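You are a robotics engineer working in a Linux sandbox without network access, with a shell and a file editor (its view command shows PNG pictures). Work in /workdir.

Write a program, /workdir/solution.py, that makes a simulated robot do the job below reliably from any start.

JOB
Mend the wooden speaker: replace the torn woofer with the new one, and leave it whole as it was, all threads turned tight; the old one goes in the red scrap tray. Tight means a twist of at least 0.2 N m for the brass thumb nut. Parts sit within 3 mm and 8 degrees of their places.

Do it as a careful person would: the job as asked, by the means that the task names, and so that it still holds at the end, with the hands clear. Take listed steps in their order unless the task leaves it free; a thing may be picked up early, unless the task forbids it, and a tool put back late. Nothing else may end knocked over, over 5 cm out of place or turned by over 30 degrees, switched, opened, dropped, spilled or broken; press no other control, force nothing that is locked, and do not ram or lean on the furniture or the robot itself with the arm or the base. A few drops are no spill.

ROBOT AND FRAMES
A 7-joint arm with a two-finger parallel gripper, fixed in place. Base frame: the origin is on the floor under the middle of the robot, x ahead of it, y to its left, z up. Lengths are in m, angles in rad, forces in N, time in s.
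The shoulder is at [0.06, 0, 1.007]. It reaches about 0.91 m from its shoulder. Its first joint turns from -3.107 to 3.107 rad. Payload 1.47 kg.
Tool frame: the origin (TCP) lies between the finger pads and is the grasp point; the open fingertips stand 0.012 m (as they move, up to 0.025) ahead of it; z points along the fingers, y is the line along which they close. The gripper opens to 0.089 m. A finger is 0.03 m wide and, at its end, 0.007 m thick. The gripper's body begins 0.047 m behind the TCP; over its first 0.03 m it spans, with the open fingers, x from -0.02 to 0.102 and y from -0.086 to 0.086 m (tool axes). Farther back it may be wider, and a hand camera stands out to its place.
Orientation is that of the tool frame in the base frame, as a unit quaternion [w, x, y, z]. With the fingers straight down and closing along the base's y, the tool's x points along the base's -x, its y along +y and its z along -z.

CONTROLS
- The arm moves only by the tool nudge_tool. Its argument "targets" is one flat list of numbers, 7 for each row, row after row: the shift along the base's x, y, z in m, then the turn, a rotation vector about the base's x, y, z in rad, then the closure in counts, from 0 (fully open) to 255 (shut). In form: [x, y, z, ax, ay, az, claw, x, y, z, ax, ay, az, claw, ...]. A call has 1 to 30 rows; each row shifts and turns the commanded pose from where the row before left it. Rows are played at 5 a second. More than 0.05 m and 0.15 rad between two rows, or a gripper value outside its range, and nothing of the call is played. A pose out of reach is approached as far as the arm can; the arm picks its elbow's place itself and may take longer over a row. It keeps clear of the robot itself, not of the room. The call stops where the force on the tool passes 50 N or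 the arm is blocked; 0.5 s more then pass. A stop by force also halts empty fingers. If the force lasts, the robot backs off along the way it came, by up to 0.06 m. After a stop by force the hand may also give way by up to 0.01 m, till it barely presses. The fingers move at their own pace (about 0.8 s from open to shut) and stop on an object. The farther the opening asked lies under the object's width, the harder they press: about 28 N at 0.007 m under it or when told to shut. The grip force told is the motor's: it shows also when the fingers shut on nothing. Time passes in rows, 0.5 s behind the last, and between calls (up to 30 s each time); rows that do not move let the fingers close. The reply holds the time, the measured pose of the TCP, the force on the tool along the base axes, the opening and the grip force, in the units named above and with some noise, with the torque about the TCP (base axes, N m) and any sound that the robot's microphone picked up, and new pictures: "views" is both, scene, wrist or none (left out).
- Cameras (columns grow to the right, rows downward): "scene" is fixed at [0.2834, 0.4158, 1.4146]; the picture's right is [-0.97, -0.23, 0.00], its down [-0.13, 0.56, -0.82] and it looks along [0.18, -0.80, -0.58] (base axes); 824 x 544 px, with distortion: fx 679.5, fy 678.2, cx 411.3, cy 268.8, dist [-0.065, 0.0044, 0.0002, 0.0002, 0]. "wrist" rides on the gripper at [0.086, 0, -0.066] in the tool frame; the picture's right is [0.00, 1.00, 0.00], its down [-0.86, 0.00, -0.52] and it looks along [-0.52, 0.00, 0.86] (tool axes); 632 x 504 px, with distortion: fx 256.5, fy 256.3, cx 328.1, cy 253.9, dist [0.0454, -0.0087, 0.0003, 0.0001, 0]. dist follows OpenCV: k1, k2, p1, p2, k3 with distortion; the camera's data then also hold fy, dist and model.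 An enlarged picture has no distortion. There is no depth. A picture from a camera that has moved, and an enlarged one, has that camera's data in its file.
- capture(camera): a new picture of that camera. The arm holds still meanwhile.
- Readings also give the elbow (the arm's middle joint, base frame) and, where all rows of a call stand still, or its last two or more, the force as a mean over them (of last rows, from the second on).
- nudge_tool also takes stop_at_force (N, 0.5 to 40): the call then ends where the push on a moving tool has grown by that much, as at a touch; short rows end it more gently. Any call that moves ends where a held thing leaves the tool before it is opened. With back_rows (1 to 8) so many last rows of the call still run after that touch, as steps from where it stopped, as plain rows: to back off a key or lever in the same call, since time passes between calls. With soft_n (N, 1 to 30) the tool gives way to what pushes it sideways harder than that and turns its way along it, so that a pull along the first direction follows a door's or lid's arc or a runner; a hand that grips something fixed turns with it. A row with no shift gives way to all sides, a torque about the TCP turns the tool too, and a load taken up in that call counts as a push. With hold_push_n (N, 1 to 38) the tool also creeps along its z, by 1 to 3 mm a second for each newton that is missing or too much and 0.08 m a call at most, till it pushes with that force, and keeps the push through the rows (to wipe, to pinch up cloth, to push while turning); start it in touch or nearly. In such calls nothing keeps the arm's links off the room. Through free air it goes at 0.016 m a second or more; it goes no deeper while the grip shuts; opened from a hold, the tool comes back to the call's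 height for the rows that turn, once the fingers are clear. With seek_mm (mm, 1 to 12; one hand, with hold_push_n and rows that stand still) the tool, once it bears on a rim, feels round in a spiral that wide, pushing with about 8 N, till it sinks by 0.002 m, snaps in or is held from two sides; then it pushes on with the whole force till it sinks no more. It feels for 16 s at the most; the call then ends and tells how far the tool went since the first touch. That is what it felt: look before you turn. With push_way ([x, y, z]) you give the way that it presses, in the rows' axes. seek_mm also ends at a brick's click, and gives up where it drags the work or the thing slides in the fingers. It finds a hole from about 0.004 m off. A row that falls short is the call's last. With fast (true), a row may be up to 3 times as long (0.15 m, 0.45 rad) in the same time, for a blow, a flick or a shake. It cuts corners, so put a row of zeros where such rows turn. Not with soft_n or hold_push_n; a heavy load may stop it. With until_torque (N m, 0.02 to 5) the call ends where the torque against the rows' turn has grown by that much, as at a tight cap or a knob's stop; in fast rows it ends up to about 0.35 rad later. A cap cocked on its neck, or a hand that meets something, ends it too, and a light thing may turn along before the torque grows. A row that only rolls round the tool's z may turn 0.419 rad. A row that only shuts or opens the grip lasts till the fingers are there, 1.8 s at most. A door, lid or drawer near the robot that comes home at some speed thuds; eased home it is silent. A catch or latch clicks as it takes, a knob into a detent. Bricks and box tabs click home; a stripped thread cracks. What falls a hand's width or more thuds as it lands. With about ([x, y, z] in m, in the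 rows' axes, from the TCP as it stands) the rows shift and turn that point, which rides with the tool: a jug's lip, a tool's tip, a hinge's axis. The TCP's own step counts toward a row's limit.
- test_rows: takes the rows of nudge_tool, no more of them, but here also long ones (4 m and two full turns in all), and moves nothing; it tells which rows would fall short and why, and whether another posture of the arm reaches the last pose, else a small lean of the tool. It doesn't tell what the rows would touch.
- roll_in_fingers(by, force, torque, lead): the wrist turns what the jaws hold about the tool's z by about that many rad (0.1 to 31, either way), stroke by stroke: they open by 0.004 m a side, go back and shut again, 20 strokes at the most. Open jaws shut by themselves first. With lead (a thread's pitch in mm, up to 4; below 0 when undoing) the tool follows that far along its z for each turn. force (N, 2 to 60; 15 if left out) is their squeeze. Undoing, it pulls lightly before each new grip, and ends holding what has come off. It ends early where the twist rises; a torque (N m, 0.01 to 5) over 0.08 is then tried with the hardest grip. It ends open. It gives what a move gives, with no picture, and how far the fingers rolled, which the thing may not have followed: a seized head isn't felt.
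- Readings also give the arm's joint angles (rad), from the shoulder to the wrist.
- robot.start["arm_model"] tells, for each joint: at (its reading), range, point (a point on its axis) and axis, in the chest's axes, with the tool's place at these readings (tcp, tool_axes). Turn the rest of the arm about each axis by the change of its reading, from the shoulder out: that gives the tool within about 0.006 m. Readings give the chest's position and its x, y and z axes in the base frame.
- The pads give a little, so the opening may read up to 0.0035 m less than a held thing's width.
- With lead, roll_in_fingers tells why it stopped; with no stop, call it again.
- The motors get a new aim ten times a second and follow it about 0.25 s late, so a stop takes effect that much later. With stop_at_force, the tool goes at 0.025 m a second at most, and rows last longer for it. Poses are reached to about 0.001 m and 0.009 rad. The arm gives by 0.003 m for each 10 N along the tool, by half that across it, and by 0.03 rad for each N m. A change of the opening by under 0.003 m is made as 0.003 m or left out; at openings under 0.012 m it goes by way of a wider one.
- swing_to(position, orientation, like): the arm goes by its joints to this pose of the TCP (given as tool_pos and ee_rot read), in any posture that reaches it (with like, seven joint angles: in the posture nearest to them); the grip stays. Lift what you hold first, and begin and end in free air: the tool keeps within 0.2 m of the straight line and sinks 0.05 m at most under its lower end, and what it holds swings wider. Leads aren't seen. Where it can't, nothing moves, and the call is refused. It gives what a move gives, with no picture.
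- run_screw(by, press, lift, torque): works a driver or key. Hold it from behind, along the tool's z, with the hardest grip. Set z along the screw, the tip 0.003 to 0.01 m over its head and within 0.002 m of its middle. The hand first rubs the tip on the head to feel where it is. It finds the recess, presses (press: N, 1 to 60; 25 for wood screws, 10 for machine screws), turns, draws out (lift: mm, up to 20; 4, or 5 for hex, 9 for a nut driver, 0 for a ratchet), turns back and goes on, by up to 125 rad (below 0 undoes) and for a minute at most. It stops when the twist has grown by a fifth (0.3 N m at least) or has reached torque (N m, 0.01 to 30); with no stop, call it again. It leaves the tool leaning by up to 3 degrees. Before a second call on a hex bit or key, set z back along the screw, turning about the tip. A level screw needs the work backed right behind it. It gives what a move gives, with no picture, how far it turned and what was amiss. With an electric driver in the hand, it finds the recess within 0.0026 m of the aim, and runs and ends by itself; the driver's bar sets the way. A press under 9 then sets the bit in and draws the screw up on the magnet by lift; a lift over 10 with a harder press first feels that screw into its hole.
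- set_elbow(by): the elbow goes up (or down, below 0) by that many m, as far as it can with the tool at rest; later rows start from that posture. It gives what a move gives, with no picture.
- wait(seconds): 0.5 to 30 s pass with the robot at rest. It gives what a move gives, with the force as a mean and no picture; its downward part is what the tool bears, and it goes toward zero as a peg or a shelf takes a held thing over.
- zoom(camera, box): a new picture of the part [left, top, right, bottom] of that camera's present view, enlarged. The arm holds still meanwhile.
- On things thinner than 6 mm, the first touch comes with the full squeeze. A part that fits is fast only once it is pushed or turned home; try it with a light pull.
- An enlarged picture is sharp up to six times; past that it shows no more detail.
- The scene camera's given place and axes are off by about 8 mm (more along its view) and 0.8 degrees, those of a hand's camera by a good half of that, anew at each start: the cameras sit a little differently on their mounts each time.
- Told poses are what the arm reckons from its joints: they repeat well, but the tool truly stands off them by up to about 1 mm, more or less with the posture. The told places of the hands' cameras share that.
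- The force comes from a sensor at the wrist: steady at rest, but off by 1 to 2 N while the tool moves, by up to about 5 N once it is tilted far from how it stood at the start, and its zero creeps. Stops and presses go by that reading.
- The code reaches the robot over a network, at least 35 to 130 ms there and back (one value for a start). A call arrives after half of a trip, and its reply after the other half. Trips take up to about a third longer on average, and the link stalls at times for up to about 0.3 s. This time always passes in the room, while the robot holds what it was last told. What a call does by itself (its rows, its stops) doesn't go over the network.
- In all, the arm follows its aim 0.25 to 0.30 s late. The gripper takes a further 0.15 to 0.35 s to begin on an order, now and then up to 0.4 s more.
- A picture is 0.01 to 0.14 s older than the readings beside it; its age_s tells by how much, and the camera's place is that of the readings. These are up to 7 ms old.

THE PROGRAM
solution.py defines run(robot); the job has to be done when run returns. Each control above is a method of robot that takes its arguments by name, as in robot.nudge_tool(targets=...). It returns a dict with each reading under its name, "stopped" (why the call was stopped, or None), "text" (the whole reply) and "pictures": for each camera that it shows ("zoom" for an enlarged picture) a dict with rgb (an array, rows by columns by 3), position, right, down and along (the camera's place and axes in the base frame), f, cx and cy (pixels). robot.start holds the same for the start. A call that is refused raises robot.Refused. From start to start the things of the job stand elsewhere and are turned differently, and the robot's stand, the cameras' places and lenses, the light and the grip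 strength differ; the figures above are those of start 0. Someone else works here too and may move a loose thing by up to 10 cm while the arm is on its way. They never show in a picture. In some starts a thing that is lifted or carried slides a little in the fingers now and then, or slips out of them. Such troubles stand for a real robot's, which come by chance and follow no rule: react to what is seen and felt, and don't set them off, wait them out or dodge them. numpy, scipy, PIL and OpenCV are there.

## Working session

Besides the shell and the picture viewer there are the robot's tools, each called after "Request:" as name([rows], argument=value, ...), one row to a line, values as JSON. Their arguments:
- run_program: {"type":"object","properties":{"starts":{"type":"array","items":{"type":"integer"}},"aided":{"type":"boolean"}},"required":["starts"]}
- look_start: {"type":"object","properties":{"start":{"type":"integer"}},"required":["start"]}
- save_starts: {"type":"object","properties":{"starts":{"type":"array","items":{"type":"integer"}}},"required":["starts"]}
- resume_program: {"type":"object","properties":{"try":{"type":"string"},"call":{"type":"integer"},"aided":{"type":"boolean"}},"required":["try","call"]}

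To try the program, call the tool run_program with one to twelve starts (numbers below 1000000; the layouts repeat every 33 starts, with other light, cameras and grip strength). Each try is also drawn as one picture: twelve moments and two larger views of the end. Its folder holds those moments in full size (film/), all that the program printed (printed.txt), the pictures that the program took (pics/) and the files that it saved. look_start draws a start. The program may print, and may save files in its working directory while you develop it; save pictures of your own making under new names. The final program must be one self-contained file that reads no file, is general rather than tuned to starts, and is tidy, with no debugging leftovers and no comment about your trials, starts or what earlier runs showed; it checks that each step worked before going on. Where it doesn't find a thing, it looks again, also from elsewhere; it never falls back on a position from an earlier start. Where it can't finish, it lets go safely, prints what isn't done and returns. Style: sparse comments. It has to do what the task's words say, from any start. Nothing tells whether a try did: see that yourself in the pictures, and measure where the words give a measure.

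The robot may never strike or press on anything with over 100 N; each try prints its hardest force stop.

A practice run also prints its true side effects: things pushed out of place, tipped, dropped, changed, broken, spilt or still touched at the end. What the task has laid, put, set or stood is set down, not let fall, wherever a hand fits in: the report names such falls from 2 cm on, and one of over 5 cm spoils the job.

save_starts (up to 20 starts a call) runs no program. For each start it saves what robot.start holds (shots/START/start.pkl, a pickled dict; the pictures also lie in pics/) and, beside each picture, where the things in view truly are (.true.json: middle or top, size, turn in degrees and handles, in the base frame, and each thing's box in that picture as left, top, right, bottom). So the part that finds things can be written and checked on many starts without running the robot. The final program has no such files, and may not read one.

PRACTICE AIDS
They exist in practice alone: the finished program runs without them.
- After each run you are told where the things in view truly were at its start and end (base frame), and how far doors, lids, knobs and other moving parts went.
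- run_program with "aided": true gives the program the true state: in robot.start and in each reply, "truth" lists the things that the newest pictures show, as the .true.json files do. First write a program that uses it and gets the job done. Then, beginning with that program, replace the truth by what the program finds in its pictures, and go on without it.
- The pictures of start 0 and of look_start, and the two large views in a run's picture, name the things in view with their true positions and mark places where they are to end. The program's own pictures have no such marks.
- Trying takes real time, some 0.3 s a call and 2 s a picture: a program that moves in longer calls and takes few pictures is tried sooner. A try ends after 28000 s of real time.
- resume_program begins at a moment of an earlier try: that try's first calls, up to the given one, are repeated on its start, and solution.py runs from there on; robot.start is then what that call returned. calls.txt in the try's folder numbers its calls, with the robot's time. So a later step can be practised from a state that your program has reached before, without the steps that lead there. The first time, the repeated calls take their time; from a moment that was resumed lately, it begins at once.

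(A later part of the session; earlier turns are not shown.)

Request:
run_program(starts=[177,178,179,180,181,182,183,184,185], aided=false)

```text
start 177: the program ran to its end; ended at 1048 s after 537 calls; force stops 0; side effects: none; picture: runs/047_start177/film.png
truly, at the start (base frame, m): speaker cabinet middle [0.563, 0.103, 0.796], turned -52.0 degrees; woofer middle [0.895, -0.003, 0.774], turned 39.0 degrees; clamp ring middle [0.541, 0.131, 0.832], turned -52.0 degrees; brass thumb nut middle [0.486, 0.089, 0.845], turned -52.0 degrees; brass thumb nut middle [0.596, 0.173, 0.845], turned -52.0 degrees; red terminal cap middle [0.574, 0.058, 0.836], turned -52.0 degrees; black terminal cap middle [0.603, 0.08, 0.836], turned -52.0 degrees; wire guard middle [0.563, 0.103, 0.852], turned -52.0 degrees; torn woofer middle [0.551, 0.118, 0.806], turned -52.0 degrees; scrap tray top [0.64, 0.293, 0.744], turned -45.0 degrees; blue channel board middle [0.38, 0.54, 0.756], turned -45.0 degrees; red scrap tray middle [0.64, 0.293, 0.755], turned -45.0 degrees; green channel board middle [0.334, 0.585, 0.756], turned -45.0 degrees; needle meter middle [0.449, 0.619, 0.751], turned -45.0 degrees; yellow fader cap middle [0.399, 0.655, 0.746], turned -45.0 degrees
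truly, at the end (base frame, m): speaker cabinet middle [0.562, 0.103, 0.796], turned -53.0 degrees; woofer middle [0.551, 0.118, 0.806], turned -53.0 degrees; clamp ring middle [0.54, 0.131, 0.832], turned -53.0 degrees; brass thumb nut middle [0.486, 0.089, 0.845], turned -123.0 degrees; brass thumb nut middle [0.595, 0.173, 0.845], turned -49.0 degrees; red terminal cap middle [0.574, 0.058, 0.836], turned -77.0 degrees; black terminal cap middle [0.602, 0.08, 0.836], turned 122.0 degrees; wire guard middle [0.562, 0.103, 0.852], turned -53.0 degrees; torn woofer middle [0.64, 0.294, 0.778], turned -45.0 degrees; scrap tray top [0.64, 0.293, 0.744], turned -45.0 degrees; red scrap tray middle [0.64, 0.293, 0.755], turned -45.0 degrees

start 178: the program ran to its end; ended at 1062 s after 562 calls; force stops 0; side effects: none; picture: runs/047_start178/film.png
truly, at the start (base frame, m): speaker cabinet middle [0.612, 0.009, 0.796], turned -30.0 degrees; woofer middle [0.824, 0.148, 0.774], turned -180.0 degrees; clamp ring middle [0.581, 0.027, 0.832], turned -30.0 degrees; brass thumb nut middle [0.546, -0.033, 0.845], turned -30.0 degrees; brass thumb nut middle [0.616, 0.087, 0.845], turned -30.0 degrees; red terminal cap middle [0.639, -0.028, 0.836], turned -30.0 degrees; black terminal cap middle [0.658, 0.003, 0.836], turned -30.0 degrees; wire guard middle [0.612, 0.009, 0.852], turned -30.0 degrees; torn woofer middle [0.595, 0.019, 0.806], turned -30.0 degrees; scrap tray top [0.534, 0.329, 0.744], turned -45.0 degrees; red scrap tray middle [0.534, 0.329, 0.755], turned -45.0 degrees
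truly, at the end (base frame, m): speaker cabinet middle [0.612, 0.009, 0.796], turned -30.0 degrees; woofer middle [0.595, 0.018, 0.806], turned -30.0 degrees; clamp ring middle [0.581, 0.027, 0.832], turned -30.0 degrees; brass thumb nut middle [0.546, -0.033, 0.845], turned -55.0 degrees; brass thumb nut middle [0.615, 0.087, 0.845], turned -39.0 degrees; red terminal cap middle [0.639, -0.028, 0.836], turned -55.0 degrees; black terminal cap middle [0.657, 0.003, 0.836], turned -42.0 degrees; wire guard middle [0.612, 0.009, 0.852], turned -30.0 degrees; torn woofer middle [0.534, 0.329, 0.778], turned -45.0 degrees; scrap tray top [0.534, 0.329, 0.744], turned -45.0 degrees; red scrap tray middle [0.534, 0.329, 0.755], turned -45.0 degrees; body sleeve middle [0.962, -0.141, 0.775], turned -45.0 degrees

start 179: the program ran to its end; ended at 1103 s after 566 calls; force stops 0; side effects: none; picture: runs/047_start179/film.png
truly, at the start (base frame, m): speaker cabinet middle [0.61, 0.124, 0.796], turned -57.0 degrees; woofer middle [0.83, 0.24, 0.774], turned -16.0 degrees; clamp ring middle [0.591, 0.154, 0.832], turned -57.0 degrees; brass thumb nut middle [0.533, 0.117, 0.845], turned -57.0 degrees; brass thumb nut middle [0.649, 0.192, 0.845], turned -57.0 degrees; red terminal cap middle [0.618, 0.079, 0.836], turned -57.0 degrees; black terminal cap middle [0.648, 0.098, 0.836], turned -57.0 degrees; wire guard middle [0.61, 0.124, 0.852], turned -57.0 degrees; torn woofer middle [0.6, 0.14, 0.806], turned -57.0 degrees; scrap tray top [0.569, 0.435, 0.744], turned -45.0 degrees
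truly, at the end (base frame, m): speaker cabinet middle [0.61, 0.124, 0.796], turned -57.0 degrees; woofer middle [0.599, 0.14, 0.806], turned -57.0 degrees; clamp ring middle [0.591, 0.154, 0.832], turned -57.0 degrees; brass thumb nut middle [0.532, 0.117, 0.845], turned -78.0 degrees; brass thumb nut middle [0.648, 0.192, 0.845], turned -53.0 degrees; red terminal cap middle [0.618, 0.079, 0.836], turned -63.0 degrees; black terminal cap middle [0.648, 0.099, 0.836], turned 74.0 degrees; wire guard middle [0.61, 0.124, 0.852], turned -57.0 degrees; torn woofer middle [0.57, 0.434, 0.778], turned -45.0 degrees; red scrap tray middle [0.569, 0.435, 0.755], turned -45.0 degrees

start 180: the program ran to its end; ended at 1356 s after 727 calls; force stops 0; side effects: none; picture: runs/047_start180/film.png
truly, at the start (base frame, m): speaker cabinet middle [0.66, -0.021, 0.796], turned -38.0 degrees; woofer middle [0.842, 0.151, 0.774], turned -138.0 degrees; clamp ring middle [0.631, 0.001, 0.832], turned -38.0 degrees; brass thumb nut middle [0.589, -0.053, 0.845], turned -38.0 degrees; brass thumb nut middle [0.674, 0.055, 0.845], turned -38.0 degrees; red terminal cap middle [0.682, -0.061, 0.836], turned -38.0 degrees; black terminal cap middle [0.704, -0.033, 0.836], turned -38.0 degrees; wire guard middle [0.66, -0.021, 0.852], turned -38.0 degrees; torn woofer middle [0.644, -0.009, 0.806], turned -38.0 degrees; scrap tray top [0.64, 0.293, 0.744], turned -45.0 degrees
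truly, at the end (base frame, m): speaker cabinet middle [0.659, -0.021, 0.796], turned -38.0 degrees; woofer middle [0.644, -0.009, 0.806], turned -38.0 degrees; clamp ring middle [0.631, 0.002, 0.832], turned -38.0 degrees; brass thumb nut middle [0.588, -0.053, 0.845], turned -36.0 degrees; brass thumb nut middle [0.673, 0.056, 0.845], turned -42.0 degrees; red terminal cap middle [0.681, -0.061, 0.836], turned 18.0 degrees; black terminal cap middle [0.703, -0.033, 0.836], turned -51.0 degrees; wire guard middle [0.659, -0.021, 0.852], turned -38.0 degrees; torn woofer middle [0.64, 0.294, 0.778], turned -45.0 degrees; scrap tray top [0.64, 0.293, 0.744], turned -45.0 degrees; red scrap tray middle [0.64, 0.293, 0.755], turned -45.0 degrees
the red cap is not where it was; trying again

start 181: the program ran to its end; ended at 1075 s after 551 calls; force stops 0; side effects: none; picture: runs/047_start181/film.png
truly, at the start (base frame, m): speaker cabinet middle [0.706, -0.045, 0.796], turned -27.0 degrees; woofer middle [0.802, 0.131, 0.774], turned 133.0 degrees; clamp ring middle [0.674, -0.029, 0.832], turned -27.0 degrees; brass thumb nut middle [0.643, -0.091, 0.845], turned -27.0 degrees; brass thumb nut middle [0.705, 0.032, 0.845], turned -27.0 degrees; red terminal cap middle [0.736, -0.081, 0.836], turned -27.0 degrees; black terminal cap middle [0.752, -0.048, 0.836], turned -27.0 degrees; wire guard middle [0.706, -0.045, 0.852], turned -27.0 degrees; torn woofer middle [0.689, -0.037, 0.806], turned -27.0 degrees; scrap tray top [0.64, 0.293, 0.744], turned -45.0 degrees
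truly, at the end (base frame, m): speaker cabinet middle [0.706, -0.046, 0.796], turned -27.0 degrees; woofer middle [0.689, -0.037, 0.806], turned -27.0 degrees; clamp ring middle [0.674, -0.03, 0.832], turned -28.0 degrees; brass thumb nut middle [0.643, -0.091, 0.845], turned -38.0 degrees; brass thumb nut middle [0.705, 0.032, 0.845], turned 56.0 degrees; red terminal cap middle [0.735, -0.081, 0.836], turned -27.0 degrees; black terminal cap middle [0.751, -0.049, 0.836], turned -57.0 degrees; wire guard middle [0.706, -0.046, 0.852], turned -27.0 degrees; torn woofer middle [0.64, 0.294, 0.778], turned -45.0 degrees; red scrap tray middle [0.64, 0.293, 0.755], turned -45.0 degrees

start 182: the program ran to its end; ended at 1203 s after 605 calls; force stops 0; side effects: none; picture: runs/047_start182/film.png
truly, at the start (base frame, m): speaker cabinet middle [0.461, 0.43, 0.796], turned -5.0 degrees; woofer middle [0.54, 0.638, 0.774], turned 126.0 degrees; clamp ring middle [0.425, 0.433, 0.832], turned -5.0 degrees; brass thumb nut middle [0.419, 0.364, 0.845], turned -5.0 degrees; brass thumb nut middle [0.431, 0.501, 0.845], turned -5.0 degrees; red terminal cap middle [0.501, 0.408, 0.836], turned -5.0 degrees; black terminal cap middle [0.504, 0.444, 0.836], turned -5.0 degrees; wire guard middle [0.461, 0.43, 0.852], turned -5.0 degrees; torn woofer middle [0.441, 0.431, 0.806], turned -5.0 degrees; scrap tray top [0.195, 0.56, 0.744], turned 0.0 degrees; red scrap tray middle [0.195, 0.56, 0.755], turned 0.0 degrees; blue channel board middle [-0.163, 0.55, 0.756], turned 0.0 degrees
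truly, at the end (base frame, m): speaker cabinet middle [0.46, 0.429, 0.796], turned -5.0 degrees; woofer middle [0.442, 0.431, 0.806], turned -5.0 degrees; clamp ring middle [0.425, 0.433, 0.832], turned -5.0 degrees; brass thumb nut middle [0.418, 0.364, 0.845], turned -13.0 degrees; brass thumb nut middle [0.43, 0.501, 0.845], turned -39.0 degrees; red terminal cap middle [0.5, 0.408, 0.836], turned -10.0 degrees; black terminal cap middle [0.504, 0.444, 0.836], turned 1.0 degrees; wire guard middle [0.46, 0.429, 0.852], turned -5.0 degrees; torn woofer middle [0.196, 0.561, 0.778], turned 0.0 degrees; red scrap tray middle [0.195, 0.56, 0.755], turned 0.0 degrees; body sleeve middle [0.83, 0.53, 0.775], turned 0.0 degrees
the new woofer is not where it was; trying again

start 183: the program ran to its end; ended at 1414 s after 692 calls; force stops 0; side effects: none; picture: runs/047_start183/film.png
truly, at the start (base frame, m): speaker cabinet middle [0.729, -0.025, 0.796], turned -18.0 degrees; woofer middle [0.894, 0.101, 0.774], turned -42.0 degrees; clamp ring middle [0.695, -0.014, 0.832], turned -18.0 degrees; brass thumb nut middle [0.673, -0.079, 0.845], turned -18.0 degrees; brass thumb nut middle [0.716, 0.052, 0.845], turned -18.0 degrees; red terminal cap middle [0.763, -0.055, 0.836], turned -18.0 degrees; black terminal cap middle [0.774, -0.021, 0.836], turned -18.0 degrees; wire guard middle [0.729, -0.025, 0.852], turned -18.0 degrees; torn woofer middle [0.71, -0.019, 0.806], turned -18.0 degrees; scrap tray top [0.605, 0.329, 0.744], turned -45.0 degrees; red scrap tray middle [0.605, 0.329, 0.755], turned -45.0 degrees
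truly, at the end (base frame, m): speaker cabinet middle [0.729, -0.025, 0.796], turned -18.0 degrees; woofer middle [0.71, -0.02, 0.806], turned -18.0 degrees; clamp ring middle [0.694, -0.014, 0.832], turned -18.0 degrees; brass thumb nut middle [0.673, -0.08, 0.845], turned -13.0 degrees; brass thumb nut middle [0.716, 0.051, 0.845], turned -33.0 degrees; red terminal cap middle [0.763, -0.056, 0.836], turned 108.0 degrees; black terminal cap middle [0.774, -0.021, 0.836], turned -18.0 degrees; wire guard middle [0.729, -0.025, 0.852], turned -18.0 degrees; torn woofer middle [0.604, 0.328, 0.778], turned -45.0 degrees; body sleeve middle [1.032, -0.141, 0.775], turned -45.0 degrees
the hand was stopped on its way (stopped in row 22: the held thing left the tool; the commanded pose is now the measured one); trying again
the hand was stopped on its way (stopped in row 5: the held thing left the tool; the commanded pose is now the measured one); trying again

start 184: the program ran to its end; ended at 1152 s after 569 calls; force stops 0; side effects: none; picture: runs/047_start184/film.png
truly, at the start (base frame, m): speaker cabinet middle [0.681, -0.012, 0.796], turned -40.0 degrees; woofer middle [0.861, 0.093, 0.774], turned 77.0 degrees; clamp ring middle [0.653, 0.012, 0.832], turned -40.0 degrees; brass thumb nut middle [0.609, -0.041, 0.845], turned -40.0 degrees; brass thumb nut middle [0.698, 0.064, 0.845], turned -40.0 degrees; red terminal cap middle [0.702, -0.053, 0.836], turned -40.0 degrees; black terminal cap middle [0.725, -0.025, 0.836], turned -40.0 degrees; wire guard middle [0.681, -0.012, 0.852], turned -40.0 degrees; torn woofer middle [0.666, 0.001, 0.806], turned -40.0 degrees; scrap tray top [0.64, 0.294, 0.744], turned -45.0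 degrees; red scrap tray middle [0.64, 0.294, 0.755], turned -45.0 degrees
truly, at the end (base frame, m): speaker cabinet middle [0.681, -0.012, 0.796], turned -40.0 degrees; woofer middle [0.665, 0.0, 0.806], turned -40.0 degrees; clamp ring middle [0.652, 0.011, 0.832], turned -39.0 degrees; brass thumb nut middle [0.609, -0.042, 0.845], turned 100.0 degrees; brass thumb nut middle [0.697, 0.064, 0.845], turned -53.0 degrees; red terminal cap middle [0.701, -0.053, 0.836], turned -15.0 degrees; black terminal cap middle [0.724, -0.025, 0.836], turned 2.0 degrees; wire guard middle [0.681, -0.012, 0.852], turned -40.0 degrees; torn woofer middle [0.64, 0.294, 0.778], turned -45.0 degrees; scrap tray top [0.64, 0.294, 0.744], turned -45.0 degrees; red scrap tray middle [0.64, 0.294, 0.755], turned -45.0 degrees

start 185: the program ran to its end; ended at 1163 s after 572 calls; force stops 0; side effects: none; picture: runs/047_start185/film.png
truly, at the start (base frame, m): speaker cabinet middle [0.656, 0.002, 0.796], turned -47.0 degrees; woofer middle [0.897, 0.071, 0.774], turned 171.0 degrees; clamp ring middle [0.632, 0.029, 0.832], turned -47.0 degrees; brass thumb nut middle [0.581, -0.018, 0.845], turned -47.0 degrees; brass thumb nut middle [0.682, 0.076, 0.845], turned -47.0 degrees; red terminal cap middle [0.672, -0.041, 0.836], turned -47.0 degrees; black terminal cap middle [0.698, -0.016, 0.836], turned -47.0 degrees; wire guard middle [0.656, 0.002, 0.852], turned -47.0 degrees; torn woofer middle [0.643, 0.017, 0.806], turned -47.0 degrees; scrap tray top [0.64, 0.294, 0.744], turned -45.0 degrees; red scrap tray middle [0.64, 0.294, 0.755], turned -45.0 degrees
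truly, at the end (base frame, m): speaker cabinet middle [0.656, 0.002, 0.796], turned -47.0 degrees; woofer middle [0.643, 0.016, 0.806], turned -47.0 degrees; clamp ring middle [0.632, 0.028, 0.832], turned -47.0 degrees; brass thumb nut middle [0.581, -0.019, 0.845], turned -59.0 degrees; brass thumb nut middle [0.682, 0.076, 0.845], turned -47.0 degrees; red terminal cap middle [0.672, -0.041, 0.836], turned -5.0 degrees; black terminal cap middle [0.698, -0.016, 0.836], turned 139.0 degrees; wire guard middle [0.656, 0.002, 0.852], turned -47.0 degrees; torn woofer middle [0.64, 0.293, 0.778], turned -45.0 degrees; scrap tray top [0.64, 0.294, 0.744], turned -45.0 degrees; red scrap tray middle [0.64, 0.294, 0.755], turned -45.0 degrees
```

View /workdir/runs/046_start169/film.png

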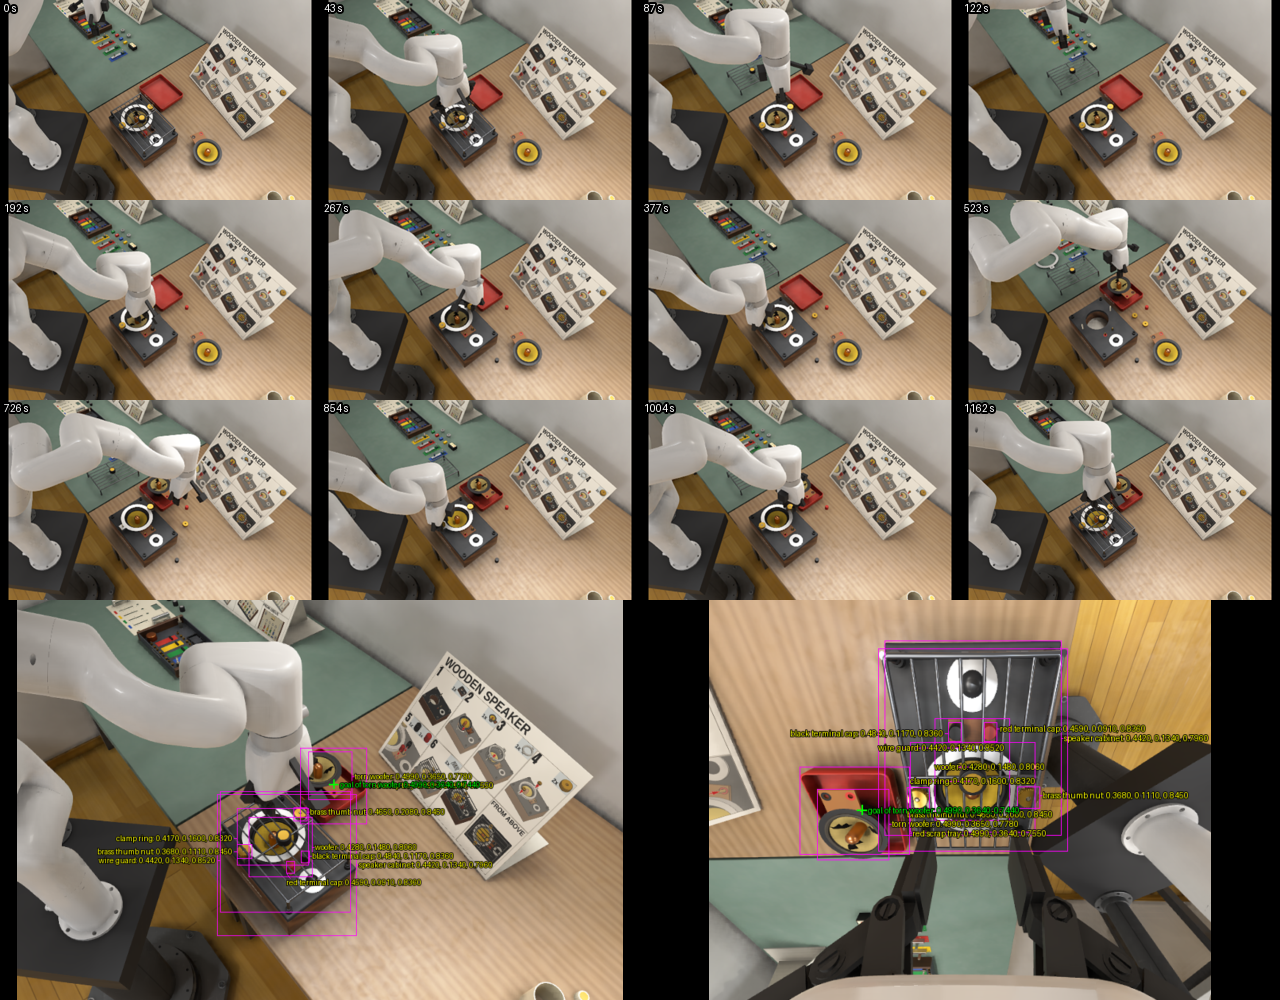

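```bash
cd /workdir && cmp solution.py runs/047_start185/solution.py && cmp solution.py runs/046_start165/solution.py && echo "same file as tried"; rm -rf src_047 && cp -r src src_047 && cp solution.py final_047.py; python lint.py; grep -nE "#dbg|truth|pickle|[^_a-z]open\(" solution.py; cat runs/04[67]_start*/printed.txt | sed -E 's/row [0-9]+/row N/' | sort | uniq -c
```

```text
same file as tried
0 triple blanks
      4 the hand was stopped on its way (stopped in row N: the held thing left the tool; the commanded pose is now the measured one); trying again
      1 the new woofer is not where it was; trying again
      2 the red cap is not where it was; trying again
      1 the thumb nut does not go into its place; trying again
      3 the thumb nut is not where it was; trying again
```

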